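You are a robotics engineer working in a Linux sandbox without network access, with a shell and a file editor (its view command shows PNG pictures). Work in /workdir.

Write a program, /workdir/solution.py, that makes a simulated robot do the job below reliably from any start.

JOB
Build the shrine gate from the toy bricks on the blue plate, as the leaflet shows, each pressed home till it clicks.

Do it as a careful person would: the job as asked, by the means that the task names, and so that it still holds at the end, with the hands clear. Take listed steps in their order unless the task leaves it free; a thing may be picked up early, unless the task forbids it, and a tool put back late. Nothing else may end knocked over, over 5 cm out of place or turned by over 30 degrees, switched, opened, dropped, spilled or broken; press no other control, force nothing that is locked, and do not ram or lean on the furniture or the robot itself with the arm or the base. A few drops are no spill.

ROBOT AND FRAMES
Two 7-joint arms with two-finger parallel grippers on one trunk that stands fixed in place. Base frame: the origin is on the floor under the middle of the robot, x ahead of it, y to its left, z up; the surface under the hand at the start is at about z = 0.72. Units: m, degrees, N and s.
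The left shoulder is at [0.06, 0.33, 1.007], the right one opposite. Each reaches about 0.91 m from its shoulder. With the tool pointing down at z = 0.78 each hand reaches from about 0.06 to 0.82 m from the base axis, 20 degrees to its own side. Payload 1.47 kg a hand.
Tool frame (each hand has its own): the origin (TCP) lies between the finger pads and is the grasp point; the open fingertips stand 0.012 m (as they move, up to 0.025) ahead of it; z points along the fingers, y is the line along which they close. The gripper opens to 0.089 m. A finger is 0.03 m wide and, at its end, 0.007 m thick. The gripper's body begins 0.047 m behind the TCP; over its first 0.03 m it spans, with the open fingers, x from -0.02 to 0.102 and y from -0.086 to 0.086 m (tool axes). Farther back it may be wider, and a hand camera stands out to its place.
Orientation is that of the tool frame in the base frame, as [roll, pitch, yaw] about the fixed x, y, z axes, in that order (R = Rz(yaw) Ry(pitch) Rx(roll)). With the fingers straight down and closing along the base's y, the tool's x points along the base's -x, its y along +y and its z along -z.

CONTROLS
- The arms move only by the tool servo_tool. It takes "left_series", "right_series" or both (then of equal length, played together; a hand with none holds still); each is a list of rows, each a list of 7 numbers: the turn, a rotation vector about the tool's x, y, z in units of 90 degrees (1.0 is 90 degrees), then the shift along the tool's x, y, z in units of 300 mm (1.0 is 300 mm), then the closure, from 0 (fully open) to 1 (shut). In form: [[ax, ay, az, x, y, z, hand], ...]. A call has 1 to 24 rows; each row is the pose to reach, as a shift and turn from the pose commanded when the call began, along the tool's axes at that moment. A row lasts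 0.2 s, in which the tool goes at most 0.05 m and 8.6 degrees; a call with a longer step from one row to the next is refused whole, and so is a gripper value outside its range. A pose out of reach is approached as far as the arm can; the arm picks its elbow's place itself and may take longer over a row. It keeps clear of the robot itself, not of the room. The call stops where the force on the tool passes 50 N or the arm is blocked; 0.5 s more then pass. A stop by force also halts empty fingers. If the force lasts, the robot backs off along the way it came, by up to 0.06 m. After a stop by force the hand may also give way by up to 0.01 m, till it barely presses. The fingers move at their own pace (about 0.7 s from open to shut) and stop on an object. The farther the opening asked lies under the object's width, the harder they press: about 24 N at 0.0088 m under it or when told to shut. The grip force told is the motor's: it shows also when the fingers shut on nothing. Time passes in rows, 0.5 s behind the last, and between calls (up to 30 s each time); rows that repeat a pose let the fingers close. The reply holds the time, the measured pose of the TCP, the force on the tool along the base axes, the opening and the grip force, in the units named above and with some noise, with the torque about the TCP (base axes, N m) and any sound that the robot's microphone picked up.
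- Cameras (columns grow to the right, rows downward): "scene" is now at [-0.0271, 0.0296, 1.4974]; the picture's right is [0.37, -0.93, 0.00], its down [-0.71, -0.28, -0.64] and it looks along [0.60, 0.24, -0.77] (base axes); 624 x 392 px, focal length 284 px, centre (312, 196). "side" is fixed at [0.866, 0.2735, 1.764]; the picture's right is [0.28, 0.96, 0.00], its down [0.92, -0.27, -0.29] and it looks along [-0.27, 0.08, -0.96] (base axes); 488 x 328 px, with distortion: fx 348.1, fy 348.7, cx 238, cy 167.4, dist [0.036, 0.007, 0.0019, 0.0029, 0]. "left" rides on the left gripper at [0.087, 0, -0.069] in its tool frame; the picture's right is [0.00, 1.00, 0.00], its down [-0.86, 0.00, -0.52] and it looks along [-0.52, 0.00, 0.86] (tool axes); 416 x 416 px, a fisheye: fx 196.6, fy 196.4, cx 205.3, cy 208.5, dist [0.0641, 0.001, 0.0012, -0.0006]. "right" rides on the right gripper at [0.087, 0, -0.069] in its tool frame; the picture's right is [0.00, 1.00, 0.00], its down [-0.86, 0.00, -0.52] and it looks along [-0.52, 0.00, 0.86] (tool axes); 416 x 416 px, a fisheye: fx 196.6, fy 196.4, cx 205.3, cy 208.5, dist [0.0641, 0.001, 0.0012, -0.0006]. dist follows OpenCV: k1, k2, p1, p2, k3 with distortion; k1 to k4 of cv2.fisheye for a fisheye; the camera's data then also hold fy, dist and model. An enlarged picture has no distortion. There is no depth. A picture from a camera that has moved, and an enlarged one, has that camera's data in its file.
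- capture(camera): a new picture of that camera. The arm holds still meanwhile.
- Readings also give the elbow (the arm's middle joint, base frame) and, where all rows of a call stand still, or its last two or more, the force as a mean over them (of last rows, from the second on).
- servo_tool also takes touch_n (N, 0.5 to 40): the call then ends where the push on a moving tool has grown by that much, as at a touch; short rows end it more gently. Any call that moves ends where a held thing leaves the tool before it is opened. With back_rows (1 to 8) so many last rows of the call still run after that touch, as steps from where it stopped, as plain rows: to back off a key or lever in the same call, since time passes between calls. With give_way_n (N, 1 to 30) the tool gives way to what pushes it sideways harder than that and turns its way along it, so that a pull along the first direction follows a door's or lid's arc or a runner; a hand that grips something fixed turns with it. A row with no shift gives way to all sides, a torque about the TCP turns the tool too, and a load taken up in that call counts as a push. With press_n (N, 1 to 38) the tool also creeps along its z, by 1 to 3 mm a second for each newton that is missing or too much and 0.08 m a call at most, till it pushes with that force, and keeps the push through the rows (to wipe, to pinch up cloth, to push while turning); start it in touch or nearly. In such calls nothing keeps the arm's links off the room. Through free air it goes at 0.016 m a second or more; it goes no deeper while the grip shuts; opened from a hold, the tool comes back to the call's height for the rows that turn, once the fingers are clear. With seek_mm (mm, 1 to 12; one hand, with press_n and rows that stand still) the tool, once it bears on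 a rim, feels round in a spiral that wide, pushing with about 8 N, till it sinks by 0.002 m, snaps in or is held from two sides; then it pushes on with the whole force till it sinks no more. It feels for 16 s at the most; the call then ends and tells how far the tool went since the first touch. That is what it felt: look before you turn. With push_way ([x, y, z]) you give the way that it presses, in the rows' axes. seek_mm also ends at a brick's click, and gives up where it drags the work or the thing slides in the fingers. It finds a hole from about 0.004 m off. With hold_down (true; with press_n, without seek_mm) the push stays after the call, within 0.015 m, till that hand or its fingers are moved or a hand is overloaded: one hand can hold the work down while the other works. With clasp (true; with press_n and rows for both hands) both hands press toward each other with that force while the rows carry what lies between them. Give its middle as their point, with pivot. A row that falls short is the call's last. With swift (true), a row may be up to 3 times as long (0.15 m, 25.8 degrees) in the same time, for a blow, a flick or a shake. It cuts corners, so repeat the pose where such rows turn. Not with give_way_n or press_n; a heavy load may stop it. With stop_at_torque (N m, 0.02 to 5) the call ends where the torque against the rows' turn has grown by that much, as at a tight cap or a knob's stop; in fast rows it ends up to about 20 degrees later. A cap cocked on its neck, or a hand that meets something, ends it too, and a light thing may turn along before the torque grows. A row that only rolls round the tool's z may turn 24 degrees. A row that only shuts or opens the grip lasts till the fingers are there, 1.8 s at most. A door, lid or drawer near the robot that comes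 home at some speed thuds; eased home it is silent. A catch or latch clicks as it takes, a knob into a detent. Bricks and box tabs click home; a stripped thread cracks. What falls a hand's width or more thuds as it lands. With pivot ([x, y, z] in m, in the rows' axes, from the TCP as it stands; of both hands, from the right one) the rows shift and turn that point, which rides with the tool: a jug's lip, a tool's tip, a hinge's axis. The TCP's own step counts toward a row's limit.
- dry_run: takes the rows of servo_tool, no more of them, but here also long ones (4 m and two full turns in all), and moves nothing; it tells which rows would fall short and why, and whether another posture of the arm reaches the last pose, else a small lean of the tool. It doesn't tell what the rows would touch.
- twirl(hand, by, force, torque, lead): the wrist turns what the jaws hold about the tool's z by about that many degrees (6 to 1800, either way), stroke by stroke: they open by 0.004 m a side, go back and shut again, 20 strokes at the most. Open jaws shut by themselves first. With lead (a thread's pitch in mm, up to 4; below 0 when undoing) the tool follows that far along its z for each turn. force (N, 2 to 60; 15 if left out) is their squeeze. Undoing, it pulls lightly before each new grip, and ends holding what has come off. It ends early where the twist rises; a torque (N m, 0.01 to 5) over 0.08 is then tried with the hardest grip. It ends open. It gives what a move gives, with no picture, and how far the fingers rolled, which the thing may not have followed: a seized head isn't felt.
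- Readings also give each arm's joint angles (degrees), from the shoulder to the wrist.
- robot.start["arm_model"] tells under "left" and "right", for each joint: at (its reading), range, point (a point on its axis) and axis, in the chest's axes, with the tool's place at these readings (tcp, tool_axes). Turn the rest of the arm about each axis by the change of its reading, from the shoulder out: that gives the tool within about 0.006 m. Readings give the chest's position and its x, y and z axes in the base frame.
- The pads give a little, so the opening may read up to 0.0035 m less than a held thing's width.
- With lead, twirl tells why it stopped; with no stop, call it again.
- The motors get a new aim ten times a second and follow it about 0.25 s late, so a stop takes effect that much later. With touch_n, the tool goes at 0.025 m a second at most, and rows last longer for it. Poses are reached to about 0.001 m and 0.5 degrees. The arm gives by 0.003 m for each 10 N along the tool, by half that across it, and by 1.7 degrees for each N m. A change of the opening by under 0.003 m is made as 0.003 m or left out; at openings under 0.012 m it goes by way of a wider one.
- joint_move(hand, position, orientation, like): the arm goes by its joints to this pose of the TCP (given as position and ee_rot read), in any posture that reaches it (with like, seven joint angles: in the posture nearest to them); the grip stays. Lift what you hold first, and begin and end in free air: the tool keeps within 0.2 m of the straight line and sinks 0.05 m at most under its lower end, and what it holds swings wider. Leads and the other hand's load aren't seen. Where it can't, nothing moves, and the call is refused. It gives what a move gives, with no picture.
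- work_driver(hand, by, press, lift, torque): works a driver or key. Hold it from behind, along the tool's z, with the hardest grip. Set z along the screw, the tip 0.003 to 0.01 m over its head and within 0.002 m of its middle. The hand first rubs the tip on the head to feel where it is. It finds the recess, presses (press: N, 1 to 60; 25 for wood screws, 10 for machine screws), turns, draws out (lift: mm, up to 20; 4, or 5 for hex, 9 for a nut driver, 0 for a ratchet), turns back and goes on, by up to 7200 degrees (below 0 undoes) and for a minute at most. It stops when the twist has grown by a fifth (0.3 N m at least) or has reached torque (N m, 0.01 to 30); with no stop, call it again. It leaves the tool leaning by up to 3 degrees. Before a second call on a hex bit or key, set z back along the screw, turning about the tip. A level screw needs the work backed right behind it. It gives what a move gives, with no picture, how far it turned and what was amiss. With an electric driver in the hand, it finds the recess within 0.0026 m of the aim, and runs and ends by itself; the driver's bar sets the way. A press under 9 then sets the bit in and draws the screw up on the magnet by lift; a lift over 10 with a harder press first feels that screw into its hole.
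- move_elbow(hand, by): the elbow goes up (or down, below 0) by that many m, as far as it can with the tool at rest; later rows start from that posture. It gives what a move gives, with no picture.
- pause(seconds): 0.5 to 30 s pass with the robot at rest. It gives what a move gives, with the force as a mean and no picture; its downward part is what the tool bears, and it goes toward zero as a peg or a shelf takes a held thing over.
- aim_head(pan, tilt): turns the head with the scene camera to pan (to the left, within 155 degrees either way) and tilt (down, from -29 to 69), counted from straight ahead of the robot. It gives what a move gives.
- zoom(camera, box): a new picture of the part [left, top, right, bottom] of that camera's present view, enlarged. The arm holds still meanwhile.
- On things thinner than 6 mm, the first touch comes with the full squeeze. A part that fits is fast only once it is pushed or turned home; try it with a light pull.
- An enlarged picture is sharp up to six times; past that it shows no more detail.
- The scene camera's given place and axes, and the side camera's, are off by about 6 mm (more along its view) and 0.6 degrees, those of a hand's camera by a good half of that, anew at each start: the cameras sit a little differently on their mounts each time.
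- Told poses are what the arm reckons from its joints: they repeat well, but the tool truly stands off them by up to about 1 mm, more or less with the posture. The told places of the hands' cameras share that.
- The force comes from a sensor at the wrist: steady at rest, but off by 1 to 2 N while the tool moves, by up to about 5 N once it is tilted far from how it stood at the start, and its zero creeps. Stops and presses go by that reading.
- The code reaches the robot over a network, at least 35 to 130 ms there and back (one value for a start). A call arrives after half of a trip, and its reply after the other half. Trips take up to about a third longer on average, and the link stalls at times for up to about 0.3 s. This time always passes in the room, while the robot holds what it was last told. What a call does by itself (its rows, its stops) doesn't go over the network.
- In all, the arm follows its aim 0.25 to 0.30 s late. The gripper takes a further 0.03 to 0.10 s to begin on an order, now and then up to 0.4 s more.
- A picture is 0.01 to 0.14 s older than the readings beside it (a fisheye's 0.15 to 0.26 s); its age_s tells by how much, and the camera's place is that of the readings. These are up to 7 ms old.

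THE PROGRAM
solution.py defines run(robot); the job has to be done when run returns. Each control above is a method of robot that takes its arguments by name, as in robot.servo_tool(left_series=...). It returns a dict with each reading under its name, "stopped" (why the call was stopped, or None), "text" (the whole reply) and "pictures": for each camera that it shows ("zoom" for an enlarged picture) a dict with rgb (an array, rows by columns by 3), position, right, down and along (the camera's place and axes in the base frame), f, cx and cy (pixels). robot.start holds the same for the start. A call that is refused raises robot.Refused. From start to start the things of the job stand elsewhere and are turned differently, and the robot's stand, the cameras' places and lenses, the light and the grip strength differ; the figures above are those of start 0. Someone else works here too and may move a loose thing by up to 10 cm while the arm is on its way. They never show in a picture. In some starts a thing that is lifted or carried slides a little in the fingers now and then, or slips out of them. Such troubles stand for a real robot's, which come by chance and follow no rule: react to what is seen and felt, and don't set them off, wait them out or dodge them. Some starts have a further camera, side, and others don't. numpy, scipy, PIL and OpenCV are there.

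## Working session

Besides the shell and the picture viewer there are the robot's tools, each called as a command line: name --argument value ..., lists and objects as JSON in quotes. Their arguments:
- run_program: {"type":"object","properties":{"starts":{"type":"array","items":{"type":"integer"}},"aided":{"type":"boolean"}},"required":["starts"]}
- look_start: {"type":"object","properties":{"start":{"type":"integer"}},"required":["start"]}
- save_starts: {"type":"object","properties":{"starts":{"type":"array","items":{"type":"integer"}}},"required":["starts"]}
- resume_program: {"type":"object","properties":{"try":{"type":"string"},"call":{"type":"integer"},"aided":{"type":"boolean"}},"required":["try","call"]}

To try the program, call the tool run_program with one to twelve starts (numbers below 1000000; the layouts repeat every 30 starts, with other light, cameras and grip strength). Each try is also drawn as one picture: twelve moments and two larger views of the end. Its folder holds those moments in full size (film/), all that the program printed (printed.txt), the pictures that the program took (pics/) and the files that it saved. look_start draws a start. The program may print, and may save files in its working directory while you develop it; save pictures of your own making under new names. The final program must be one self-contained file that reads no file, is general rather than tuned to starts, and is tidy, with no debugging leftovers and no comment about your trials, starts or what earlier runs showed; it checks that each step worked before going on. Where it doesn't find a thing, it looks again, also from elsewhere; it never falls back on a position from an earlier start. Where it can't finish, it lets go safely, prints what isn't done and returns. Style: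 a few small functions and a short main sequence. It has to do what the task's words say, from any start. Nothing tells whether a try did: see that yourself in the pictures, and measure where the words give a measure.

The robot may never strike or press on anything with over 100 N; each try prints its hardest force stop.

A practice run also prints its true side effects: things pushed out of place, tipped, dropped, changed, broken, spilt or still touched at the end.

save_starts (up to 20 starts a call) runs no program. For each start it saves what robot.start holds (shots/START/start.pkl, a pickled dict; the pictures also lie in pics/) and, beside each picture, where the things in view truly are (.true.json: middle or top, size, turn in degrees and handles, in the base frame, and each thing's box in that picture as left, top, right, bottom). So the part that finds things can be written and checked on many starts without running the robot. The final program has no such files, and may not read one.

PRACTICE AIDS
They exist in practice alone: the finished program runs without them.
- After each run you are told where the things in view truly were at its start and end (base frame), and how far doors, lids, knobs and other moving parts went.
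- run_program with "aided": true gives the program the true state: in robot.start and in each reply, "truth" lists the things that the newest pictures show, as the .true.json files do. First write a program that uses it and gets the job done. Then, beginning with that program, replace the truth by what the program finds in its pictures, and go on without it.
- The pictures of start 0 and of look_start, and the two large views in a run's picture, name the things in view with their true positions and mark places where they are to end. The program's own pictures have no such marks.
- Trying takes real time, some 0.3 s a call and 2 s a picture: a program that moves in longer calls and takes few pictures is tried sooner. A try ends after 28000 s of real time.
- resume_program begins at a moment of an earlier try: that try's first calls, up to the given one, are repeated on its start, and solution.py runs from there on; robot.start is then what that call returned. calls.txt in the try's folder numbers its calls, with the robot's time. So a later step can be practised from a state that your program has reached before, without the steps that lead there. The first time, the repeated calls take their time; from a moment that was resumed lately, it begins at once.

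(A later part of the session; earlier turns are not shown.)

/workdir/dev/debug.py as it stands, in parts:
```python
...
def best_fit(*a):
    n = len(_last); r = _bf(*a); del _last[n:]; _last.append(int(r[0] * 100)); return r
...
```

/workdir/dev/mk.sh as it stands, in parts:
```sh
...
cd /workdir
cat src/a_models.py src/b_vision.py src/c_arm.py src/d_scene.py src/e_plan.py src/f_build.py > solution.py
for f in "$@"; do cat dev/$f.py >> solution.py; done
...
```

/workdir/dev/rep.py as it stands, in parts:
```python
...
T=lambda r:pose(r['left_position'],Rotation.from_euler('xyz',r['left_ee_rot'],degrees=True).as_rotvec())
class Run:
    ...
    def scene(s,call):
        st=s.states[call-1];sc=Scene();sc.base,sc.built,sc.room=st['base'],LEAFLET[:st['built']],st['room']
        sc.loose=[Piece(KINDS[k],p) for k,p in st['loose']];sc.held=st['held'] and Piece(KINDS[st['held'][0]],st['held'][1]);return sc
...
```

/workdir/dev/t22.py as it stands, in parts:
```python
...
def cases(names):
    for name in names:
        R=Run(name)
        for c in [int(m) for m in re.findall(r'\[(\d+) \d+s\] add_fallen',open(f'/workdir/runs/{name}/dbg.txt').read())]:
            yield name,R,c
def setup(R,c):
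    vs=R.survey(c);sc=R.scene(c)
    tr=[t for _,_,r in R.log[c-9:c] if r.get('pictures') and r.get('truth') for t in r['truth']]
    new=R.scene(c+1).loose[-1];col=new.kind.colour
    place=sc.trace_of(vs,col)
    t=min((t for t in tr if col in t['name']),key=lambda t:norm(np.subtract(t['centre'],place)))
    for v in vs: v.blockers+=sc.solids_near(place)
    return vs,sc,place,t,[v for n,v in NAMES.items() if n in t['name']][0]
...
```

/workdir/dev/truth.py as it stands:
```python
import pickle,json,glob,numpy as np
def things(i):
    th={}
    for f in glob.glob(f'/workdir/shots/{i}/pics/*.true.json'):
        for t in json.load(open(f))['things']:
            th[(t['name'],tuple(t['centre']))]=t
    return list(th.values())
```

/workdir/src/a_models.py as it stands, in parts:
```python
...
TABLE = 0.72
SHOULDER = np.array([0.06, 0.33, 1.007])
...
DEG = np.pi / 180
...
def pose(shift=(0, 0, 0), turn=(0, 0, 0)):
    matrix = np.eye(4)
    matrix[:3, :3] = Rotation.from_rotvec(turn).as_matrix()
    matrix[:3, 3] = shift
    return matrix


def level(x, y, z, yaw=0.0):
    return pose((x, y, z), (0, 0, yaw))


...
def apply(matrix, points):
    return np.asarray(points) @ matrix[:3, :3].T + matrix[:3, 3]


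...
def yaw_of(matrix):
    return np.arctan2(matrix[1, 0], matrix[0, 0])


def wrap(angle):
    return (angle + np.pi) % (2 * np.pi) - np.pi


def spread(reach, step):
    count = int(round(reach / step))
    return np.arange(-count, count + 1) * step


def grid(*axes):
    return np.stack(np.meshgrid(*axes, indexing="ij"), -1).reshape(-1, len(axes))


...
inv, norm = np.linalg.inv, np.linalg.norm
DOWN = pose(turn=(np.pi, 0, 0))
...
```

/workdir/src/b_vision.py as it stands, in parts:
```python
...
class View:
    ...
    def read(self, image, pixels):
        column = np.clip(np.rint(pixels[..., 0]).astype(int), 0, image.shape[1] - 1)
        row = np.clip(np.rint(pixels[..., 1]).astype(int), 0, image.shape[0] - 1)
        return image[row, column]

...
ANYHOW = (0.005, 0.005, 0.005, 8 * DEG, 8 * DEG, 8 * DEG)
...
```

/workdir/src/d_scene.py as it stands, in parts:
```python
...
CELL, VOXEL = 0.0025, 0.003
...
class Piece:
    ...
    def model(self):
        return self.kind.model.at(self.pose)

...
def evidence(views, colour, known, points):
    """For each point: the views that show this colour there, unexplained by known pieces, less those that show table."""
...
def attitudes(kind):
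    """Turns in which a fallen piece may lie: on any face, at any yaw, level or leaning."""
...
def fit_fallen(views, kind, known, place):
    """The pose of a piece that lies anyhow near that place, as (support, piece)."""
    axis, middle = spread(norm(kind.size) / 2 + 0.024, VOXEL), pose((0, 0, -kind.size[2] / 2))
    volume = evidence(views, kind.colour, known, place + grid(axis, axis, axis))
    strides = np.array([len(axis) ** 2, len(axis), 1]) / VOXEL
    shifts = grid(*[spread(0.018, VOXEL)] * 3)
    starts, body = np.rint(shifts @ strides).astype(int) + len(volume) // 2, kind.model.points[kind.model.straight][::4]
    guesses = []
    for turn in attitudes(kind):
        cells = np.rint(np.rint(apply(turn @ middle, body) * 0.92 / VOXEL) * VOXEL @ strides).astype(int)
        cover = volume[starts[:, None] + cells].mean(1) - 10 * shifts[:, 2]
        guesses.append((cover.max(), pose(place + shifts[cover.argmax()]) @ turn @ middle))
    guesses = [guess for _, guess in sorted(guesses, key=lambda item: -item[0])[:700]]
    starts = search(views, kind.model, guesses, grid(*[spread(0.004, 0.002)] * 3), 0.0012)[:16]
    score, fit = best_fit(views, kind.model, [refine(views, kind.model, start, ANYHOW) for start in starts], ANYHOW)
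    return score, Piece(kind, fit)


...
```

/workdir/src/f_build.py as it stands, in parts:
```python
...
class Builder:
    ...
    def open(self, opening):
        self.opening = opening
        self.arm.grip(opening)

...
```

```bash
cd /workdir && cat > dev/t23.py <<'EOF'
from t22 import *
import t3,pickle,os
def guesses_of(views, kind, known, place, G, shrink=0.92):
    side, middle = norm(kind.size) / 2 + 0.024, pose((0, 0, -kind.size[2] / 2))
    shifts = grid(spread(0.018, VOXEL), spread(0.018, VOXEL), -np.arange(-0.012, place[2] - TABLE, VOXEL))
    axis, heights = spread(side, VOXEL), spread(side + place[2] - TABLE, VOXEL)
    volume = evidence(views, kind.colour, known, place + grid(axis, axis, heights))
    strides = np.array([len(axis) * len(heights), len(heights), 1]) / VOXEL
    starts, body = np.rint(shifts @ strides).astype(int) + len(volume) // 2, kind.model.points[kind.model.straight][::4]
    out={g:[] for g in G}
    for turn in attitudes(kind):
        cells = np.rint(np.rint(apply(turn @ middle, body) * shrink / VOXEL) * VOXEL @ strides).astype(int)
        c = volume[starts[:, None] + cells].mean(1)
        for g in G:
            cover=c-g*shifts[:,2]
            out[g].append((cover.max(), pose(place + shifts[cover.argmax()]) @ turn @ middle))
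    return {g:[guess for _, guess in sorted(o, key=lambda item: -item[0])] for g,o in out.items()}
def near(kind,g,true):
    mid=pose((0,0,kind.size[2]/2));e=inv(true@mid)@g@mid
    return norm(e[:3,3]),np.degrees(np.arccos(np.clip(e[2,2],-1,1)))+abs(wrap(kind.symmetry*yaw_of(e)))/kind.symmetry/DEG
for name,R,c in cases(sys.argv[1:]):
    if c in (437,476,507): continue
    vs,sc,place,t,kind=setup(R,c)
    true=R.scene(c+1).loose[-1].pose
    if t['tilt']==180: true=best_fit(vs,kind.model,[level(*t['centre'][:2],TABLE+kind.size[2],t['yaw']*DEG)@DOWN],ANYHOW)[1]
    t0=time.time();o=guesses_of(vs,kind,sc.pieces,place,(10,40,80))
    print(name,c,kind.name,t['tilt'],(place-t['centre'])*1e3,len(o[10]),'%.0fs'%(time.time()-t0),{g:[(i,round(d*1e3),round(a)) for i,(d,a) in enumerate(near(kind,x,true) for x in gs) if a<8 and d<0.007][:2] for g,gs in o.items()},flush=True)
EOF
(python3 dev/t23.py 023_start8 023_start3 > /tmp/a.txt 2>&1 &  python3 dev/t23.py 023_start2 023_start9 018_start0 018_start7 > /tmp/b.txt 2>&1; wait); cat /tmp/a.txt /tmp/b.txt
```

```text
023_start8 127 red 2x2 brick 1 [0. 1. 4.] 1566 1s {10: [(0, 2, 7), (21, 2, 4)], 40: [(0, 2, 7), (3, 2, 4)], 80: [(0, 2, 7), (1, 2, 4)]}
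023_start8 158 red 2x2 brick 90 [-2.  2.  4.] 1566 1s {10: [(13, 4, 8), (20, 3, 4)], 40: [(7, 4, 8), (21, 3, 4)], 80: [(3, 4, 8), (16, 4, 4)]}
023_start8 371 red 2x2 brick 90 [-1.  2.  4.] 1566 1s {10: [(44, 3, 1)], 40: [(37, 3, 1)], 80: [(32, 3, 1)]}
023_start8 468 red 2x8 brick 180 [ 1.  0. 29.] 16020 26s {10: [(29, 2, 1)], 40: [], 80: []}
023_start8 546 red 2x8 brick 180 [ 1.  0. 29.] 16020 27s {10: [(34, 5, 1)], 40: [], 80: []}
023_start3 413 red 2x8 brick 90 [ 0. -2. 13.] 16020 24s {10: [(0, 2, 7), (3, 2, 2)], 40: [(0, 2, 7), (3, 2, 2)], 80: [(0, 2, 7), (3, 2, 2)]}
023_start2 168 red 2x2 brick 90 [2. 2. 4.] 1566 1s {10: [(10, 1, 2)], 40: [(12, 2, 2)], 80: [(6, 2, 2)]}
023_start2 272 yellow 2x2 brick 90 [-2.  3.  4.] 1566 1s {10: [(21, 1, 6), (335, 4, 4)], 40: [(24, 4, 6), (250, 4, 4)], 80: [(22, 4, 6), (230, 4, 4)]}
023_start2 414 red 2x8 brick 180 [ 0. -2. 26.] 16020 28s {10: [(37, 2, 8), (49, 2, 0)], 40: [(13, 6, 7), (18, 6, 0)], 80: [(4, 6, 7), (11, 4, 8)]}
023_start9 198 red 2x2 brick 1 [-1. -2.  6.] 1566 2s {10: [(235, 2, 6), (359, 1, 6)], 40: [(132, 2, 6), (227, 1, 6)], 80: [(167, 2, 6), (271, 1, 6)]}
023_start9 230 black 2x4 brick 0 [5. 5. 8.] 3132 3s {10: [(15, 2, 1)], 40: [(13, 2, 1)], 80: [(10, 2, 1)]}
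023_start9 356 red 2x8 plate 180 [-1.  1. 18.] 16020 16s {10: [(10, 3, 3), (126, 3, 3)], 40: [(2, 3, 3), (43, 3, 3)], 80: [(1, 3, 3), (23, 3, 3)]}
023_start9 385 red 2x8 plate 180 [-2.  1. 18.] 16020 20s {10: [(8, 5, 1), (384, 4, 5)], 40: [(3, 5, 1), (226, 4, 5)], 80: [(1, 5, 1), (109, 4, 5)]}
018_start0 57 grey 2x2 brick 0 [-1.  2.  7.] 1566 1s {10: [(7, 4, 1)], 40: [(8, 2, 1)], 80: [(8, 2, 1)]}
018_start0 523 black 2x4 brick 0 [-1. -3.  3.] 3132 10s {10: [(40, 1, 2)], 40: [], 80: []}
018_start0 658 black 2x3 slope 1 [ 4.  0. -2.] 6264 14s {10: [(17, 1, 1)], 40: [], 80: []}
```

```bash
cd /workdir && python3 - <<'EOF'
p='src/d_scene.py';s=open(p).read()
old=s[s.index("    axis, middle = spread(norm(kind.size)"):s.index("    starts, body = np.rint(shifts")]
s=s.replace(old,'''    reach, middle = norm(kind.size) / 2 + 0.024, pose((0, 0, -kind.size[2] / 2))
    axis, heights = spread(reach, VOXEL), spread(reach + place[2] - TABLE, VOXEL)
    volume = evidence(views, kind.colour, known, place + grid(axis, axis, heights))
    strides = np.array([len(axis) * len(heights), len(heights), 1]) / VOXEL
    shifts = grid(spread(0.015, VOXEL), spread(0.015, VOXEL), np.arange(0.012, TABLE - place[2], -VOXEL))
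''')
s=s.replace("[:700]]","[:600]]")
open(p,'w').write(s)
EOF
cat > dev/t24.py <<'EOF'
from rep import *
def joints(tool):
    wrist = tool[:3, 3] - 0.247 * tool[:3, 2] - SHOULDER
    across = wrist - tool[:3, 2] * (wrist @ tool[:3, 2])
    w=wrist - 0.076 * across / norm(across);d=norm(w);u=w/d
    a=(d*d+0.2977**2-0.351**2)/(2*d);up=np.array([0,0,1])-u*u[2];up/=norm(up)
    return SHOULDER+u*a+up*np.sqrt(max(0,0.2977**2-a*a)),SHOULDER+w,d
for name in sys.argv[1:]:
    R=Run(name);lf=[t for t in R.start['truth'] if 'leaf' in t['name']][0];L=level(*lf['centre'][:2],0,lf['yaw']*DEG)
    rows=[]
    for i,(n,k,r) in enumerate(R.log):
        if n!='servo_tool' or 'left_series' not in k: continue
        t=T(r);e,w,d=joints(t);lean=np.degrees(np.arccos(-t[2,2].clip(-1,1)))
        pts=np.linspace(r['left_elbow'],w,30);loc=apply(inv(L),pts);ok=(abs(loc[:,0])<0.24)&(abs(loc[:,1])<0.1)
        low=loc[ok,2].min() if ok.any() else 9
        if lean>20 and low<1.09 or 'blocked' in (r['stopped'] or ''):
            print(name,i+1,'lean %.0f d %.3f'%(lean,d),'elbow err',(e-r['left_elbow'])*1e3,'wrist',apply(inv(L),w)*1e3,'elb',apply(inv(L),r['left_elbow'])*1e3,(r['stopped'] or '')[30:70])
        rows.append((*(e-r['left_elbow'])*1e3,low*1e3))
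    rows=np.array(rows[25:]);print(name,'elbow err z: mean %.0f max %.0f; lowest over leaflet %.0f'%(rows[:,2].mean(),rows[:,2].max(),rows[:,3].min()),lf['yaw'])
EOF
python3 dev/t24.py 023_start2 023_start3 023_start8 023_start9 020_start1 020_start5; ls runs/023_start2/film | head -20
```

```text
023_start2 179 lean 50 d 0.589 elbow err [  2.69 -11.79   0.6 ] wrist [ -35.86 -303.91  966.32] elb [-168.23  -19.27 1123.1 ]  the force on the tool changed by as muc
023_start2 180 lean 50 d 0.589 elbow err [  2.74 -11.79   0.5 ] wrist [ -35.83 -304.    966.32] elb [-168.23  -19.27 1123.1 ] 
023_start2 181 lean 50 d 0.624 elbow err [ 2.67 -8.35  0.06] wrist [  -7.9  -329.72  997.47] elb [-161.01  -27.57 1091.7 ] 
023_start2 182 lean 50 d 0.624 elbow err [ 1.9  -8.63 -0.38] wrist [  -7.49 -330.07 1009.79] elb [-161.18  -26.89 1097.  ] 
023_start2 282 lean 55 d 0.567 elbow err [-0.98  7.9  -2.64] wrist [  39.41 -231.66  991.82] elb [-155.65   11.69 1159.9 ] 
023_start2 283 lean 55 d 0.567 elbow err [-1.43  7.3  -2.47] wrist [  37.08 -233.04  975.43] elb [-153.28    7.13 1151.9 ] 
023_start2 284 lean 55 d 0.571 elbow err [-1.47  5.83 -2.21] wrist [  35.63 -235.03  942.34] elb [-147.1    -0.71 1132.9 ]  the force on the tool changed by as muc
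023_start2 285 lean 55 d 0.571 elbow err [-1.45  5.84 -2.26] wrist [  35.63 -235.04  942.25] elb [-147.1    -0.71 1132.9 ] 
023_start2 286 lean 55 d 0.603 elbow err [-1.85  5.95 -2.11] wrist [  74.49 -248.74  971.26] elb [-133.64   -1.37 1112.2 ] 
023_start2 287 lean 55 d 0.602 elbow err [-1.54  5.02 -1.86] wrist [  74.54 -248.93  981.1 ] elb [-134.02    0.59 1116.9 ] 
023_start2 394 lean 26 d 0.433 elbow err [ 2.04  1.85 -1.49] wrist [ -81.12 -152.09 1019.61] elb [-218.99   75.15 1253.2 ] 
023_start2 417 lean 57 d 0.627 elbow err [ 15.98 -27.88   5.46] wrist [ 123.58 -239.6   981.89] elb [ -83.56   29.67 1072.  ]  the arm was blocked (forearm on somethi
023_start2 440 lean 58 d 0.627 elbow err [ 16.53 -28.32   5.97] wrist [ 125.41 -236.96  976.44] elb [ -81.93   31.   1069.8 ]  the arm was blocked (forearm on somethi
023_start2 455 lean 26 d 0.430 elbow err [ 3.04 -1.97 -1.34] wrist [ -82.72 -150.01 1019.19] elb [-216.34   78.18 1254.  ] 
023_start2 479 lean 58 d 0.631 elbow err [ 10.07 -16.93   1.28] wrist [ 126.81 -241.42  972.88] elb [ -90.55   19.68 1064.1 ]  the arm was blocked (forearm on somethi
023_start2 494 lean 26 d 0.432 elbow err [-1.35 13.78 -2.18] wrist [ -81.45 -150.68 1018.88] elb [-229.83   69.46 1254.2 ] 
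023_start2 elbow err z: mean 1 max 13; lowest over leaflet 1023 76.0
023_start3 181 lean 51 d 0.383 elbow err [ 2.55 -5.5   0.4 ] wrist [-131.26  -20.35  952.  ] elb [-162.09  174.9  1242.  ]  the arm was blocked; the commanded pose
023_start3 258 lean 47 d 0.307 elbow err [-0.51 -1.61  0.25] wrist [-135.98   53.3  1023.43] elb [-182.78  271.77 1293.  ]  the arm was blocked (forearm on somethi
023_start3 elbow err z: mean 1 max 8; lowest over leaflet 952 100.0
023_start8 135 lean 43 d 0.507 elbow err [ -6.72 -58.91   7.98] wrist [-291.46 -152.28 1019.82] elb [-139.08  105.11 1205.9 ] 
023_start8 136 lean 43 d 0.506 elbow err [ -7.08 -59.94   8.87] wrist [-292.44 -151.41 1004.85] elb [-140.51   99.38 1199.  ] 
023_start8 137 lean 43 d 0.506 elbow err [ -6.7  -61.42   8.97] wrist [-293.52 -150.07  972.15] elb [-143.81   87.72 1184.1 ]  the force on the tool changed by as muc
023_start8 138 lean 43 d 0.506 elbow err [ -6.7  -61.42   8.97] wrist [-293.52 -150.07  972.15] elb [-143.81   87.72 1184.1 ] 
023_start8 139 lean 43 d 0.530 elbow err [ -4.05 -54.62   7.71] wrist [-278.92 -181.38 1009.21] elb [-139.65   88.98 1186.1 ] 
023_start8 348 lean 50 d 0.382 elbow err [-12.11  29.63   2.17] wrist [-61.85 -50.12 997.86] elb [-131.35  170.84 1261.  ] 
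023_start8 349 lean 50 d 0.382 elbow err [-12.18  29.62   2.21] wrist [-61.78 -50.33 998.15] elb [-131.35  170.84 1261.  ] 
023_start8 350 lean 50 d 0.382 elbow err [-12.18  29.62   2.21] wrist [-61.78 -50.33 998.15] elb [-131.35  170.84 1261.  ] 
023_start8 351 lean 50 d 0.382 elbow err [-12.18  29.62   2.21] wrist [-61.78 -50.33 998.15] elb [-131.35  170.84 1261.  ] 
023_start8 379 lean 72 d 0.475 elbow err [  6.86 193.31 106.41] wrist [-170.67 -131.19  888.52] elb [-337.41  124.88 1063.2 ] 
023_start8 380 lean 72 d 0.479 elbow err [ 10.42 192.84 106.88] wrist [-169.42 -131.39  872.97] elb [-336.17  121.55 1052.  ] 
023_start8 381 lean 72 d 0.490 elbow err [ 16.2  190.88 106.64] wrist [-168.26 -133.71  844.03] elb [-333.41  114.83 1030.  ]  the force on the tool changed by as muc
023_start8 382 lean 72 d 0.490 elbow err [ 16.41 190.63 106.27] wrist [-168.73 -133.84  843.66] elb [-333.41  114.83 1030.  ] 
023_start8 383 lean 72 d 0.481 elbow err [ 31.3  188.18 102.8 ] wrist [-214.51 -122.08  858.51] elb [-353.69  139.69 1047.  ] 
023_start8 384 lean 72 d 0.469 elbow err [ 24.95 191.08 103.61] wrist [-215.76 -119.76  892.76] elb [-355.75  149.23 1071.1 ] 
023_start8 385 lean 39 d 0.444 elbow err [-14.79  82.32  14.75] wrist [-144.34 -112.87 1071.24] elb [-215.03  181.68 1251.  ] 
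023_start8 elbow err z: mean 3 max 107; lowest over leaflet 869 102.0
023_start9 359 lean 52 d 0.623 elbow err [  7.85 -17.27   0.63] wrist [ 179.14 -257.93 1005.38] elb [  -4.38   27.77 1095.  ] 
023_start9 360 lean 52 d 0.623 elbow err [  8.38 -17.41   1.89] wrist [ 176.78 -257.17  957.99] elb [  -1.44   23.15 1072.  ] 
023_start9 362 lean 52 d 0.618 elbow err [  8.53 -19.61   1.03] wrist [ 161.85 -260.35  945.32] elb [  -4.97   20.33 1074.9 ] 
023_start9 363 lean 52 d 0.613 elbow err [  9.47 -22.53   1.23] wrist [ 138.9  -265.77  927.1 ] elb [ -11.07   16.08 1075.  ] 
023_start9 364 lean 52 d 0.614 elbow err [  9.09 -22.14   1.06] wrist [ 139.73 -267.01  927.34] elb [ -11.12   15.26 1073.2 ] 
023_start9 365 lean 52 d 0.608 elbow err [ 10.51 -23.45   0.89] wrist [ 142.4  -264.24  986.51] elb [ -14.39   26.85 1109.1 ] 
023_start9 387 lean 45 d 0.389 elbow err [ 3.17 41.09 -1.63] wrist [ -82.27 -123.73  953.78] elb [-177.74   65.39 1242.9 ] 
023_start9 389 lean 45 d 0.394 elbow err [ 0.74 46.71 -1.21] wrist [ -68.54 -123.15  938.96] elb [-173.28   52.91 1233.1 ] 
023_start9 390 lean 45 d 0.407 elbow err [-2.82 55.14  0.87] wrist [ -46.96 -125.17  917.77] elb [-165.63   35.04 1215.  ] 
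023_start9 391 lean 45 d 0.407 elbow err [-2.83 55.14  0.89] wrist [ -47.05 -124.91  917.63] elb [-165.63   35.04 1215.  ] 
023_start9 392 lean 44 d 0.399 elbow err [-0.49 41.17 -1.14] wrist [ -51.54 -126.11  963.68] elb [-164.65   66.71 1243.1 ] 
023_start9 393 lean 44 d 0.396 elbow err [ 1.93 30.58 -2.15] wrist [ -55.1  -126.81 1005.09] elb [-165.28   96.13 1262.9 ] 
023_start9 395 lean 63 d 0.593 elbow err [ 3.78 -3.12 -2.98] wrist [ 222.1  -182.76  998.63] elb [   1.3    56.18 1137.1 ] 
023_start9 396 lean 63 d 0.593 elbow err [ 3.65 -3.6  -2.73] wrist [ 220.14 -184.03  975.78] elb [   4.38   51.89 1126.  ] 
023_start9 397 lean 63 d 0.596 elbow err [ 2.43 -3.27 -2.83] wrist [ 219.28 -185.09  945.29] elb [   8.4    45.34 1108.9 ]  the force on the tool changed by as muc
023_start9 398 lean 63 d 0.596 elbow err [ 2.63 -3.37 -1.93] wrist [ 219.28 -185.09  945.29] elb [   8.46   45.55 1108.  ] 
023_start9 399 lean 63 d 0.629 elbow err [ 1.14 -1.8  -1.58] wrist [ 263.53 -190.51  968.21] elb [  23.88   45.39 1070.1 ] 
023_start9 400 lean 63 d 0.628 elbow err [ 1.88 -1.27 -2.09] wrist [ 263.73 -190.01  979.36] elb [  22.3    47.22 1077.3 ] 
023_start9 elbow err z: mean 1 max 17; lowest over leaflet 969 79.0
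020_start1 elbow err z: mean 4 max 9; lowest over leaflet 998 106.0
020_start5 236 lean 20 d 0.607 elbow err [  2.95 -11.95   1.12] wrist [  16.61 -345.85  962.72] elb [ -27.99  -26.11 1099.8 ] 
020_start5 237 lean 20 d 0.607 elbow err [  2.93 -11.95   1.19] wrist [  16.61 -345.75  962.62] elb [ -27.99  -26.11 1099.8 ] 
020_start5 240 lean 20 d 0.465 elbow err [  4.97 -11.95   0.67] wrist [  30.17 -199.22 1002.35] elb [ -26.56   63.21 1229.1 ] 
020_start5 242 lean 20 d 0.468 elbow err [  5.7  -17.     1.11] wrist [  30.66 -200.22  960.07] elb [ -15.92   43.22 1208.  ]  the force on the tool changed by as muc
020_start5 243 lean 20 d 0.468 elbow err [  5.74 -17.03   1.07] wrist [  30.57 -200.21  959.97] elb [ -15.92   43.22 1208.  ] 
020_start5 244 lean 20 d 0.451 elbow err [  5.49 -14.47   0.45] wrist [  36.08 -183.14 1007.04] elb [ -22.75   74.67 1238.1 ] 
020_start5 245 lean 20 d 0.451 elbow err [  5.61 -14.51   0.37] wrist [  35.99 -183.53 1007.26] elb [ -22.75   74.67 1238.1 ] 
020_start5 elbow err z: mean 2 max 4; lowest over leaflet 1007 94.0
00_0s.png
01_45s.png
02_84s.png
03_123s.png
04_177s.png
05_245s.png
06_338s.png
07_467s.png
08_648s.png
09_873s.png
10_970s.png
11_1114s.png
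```

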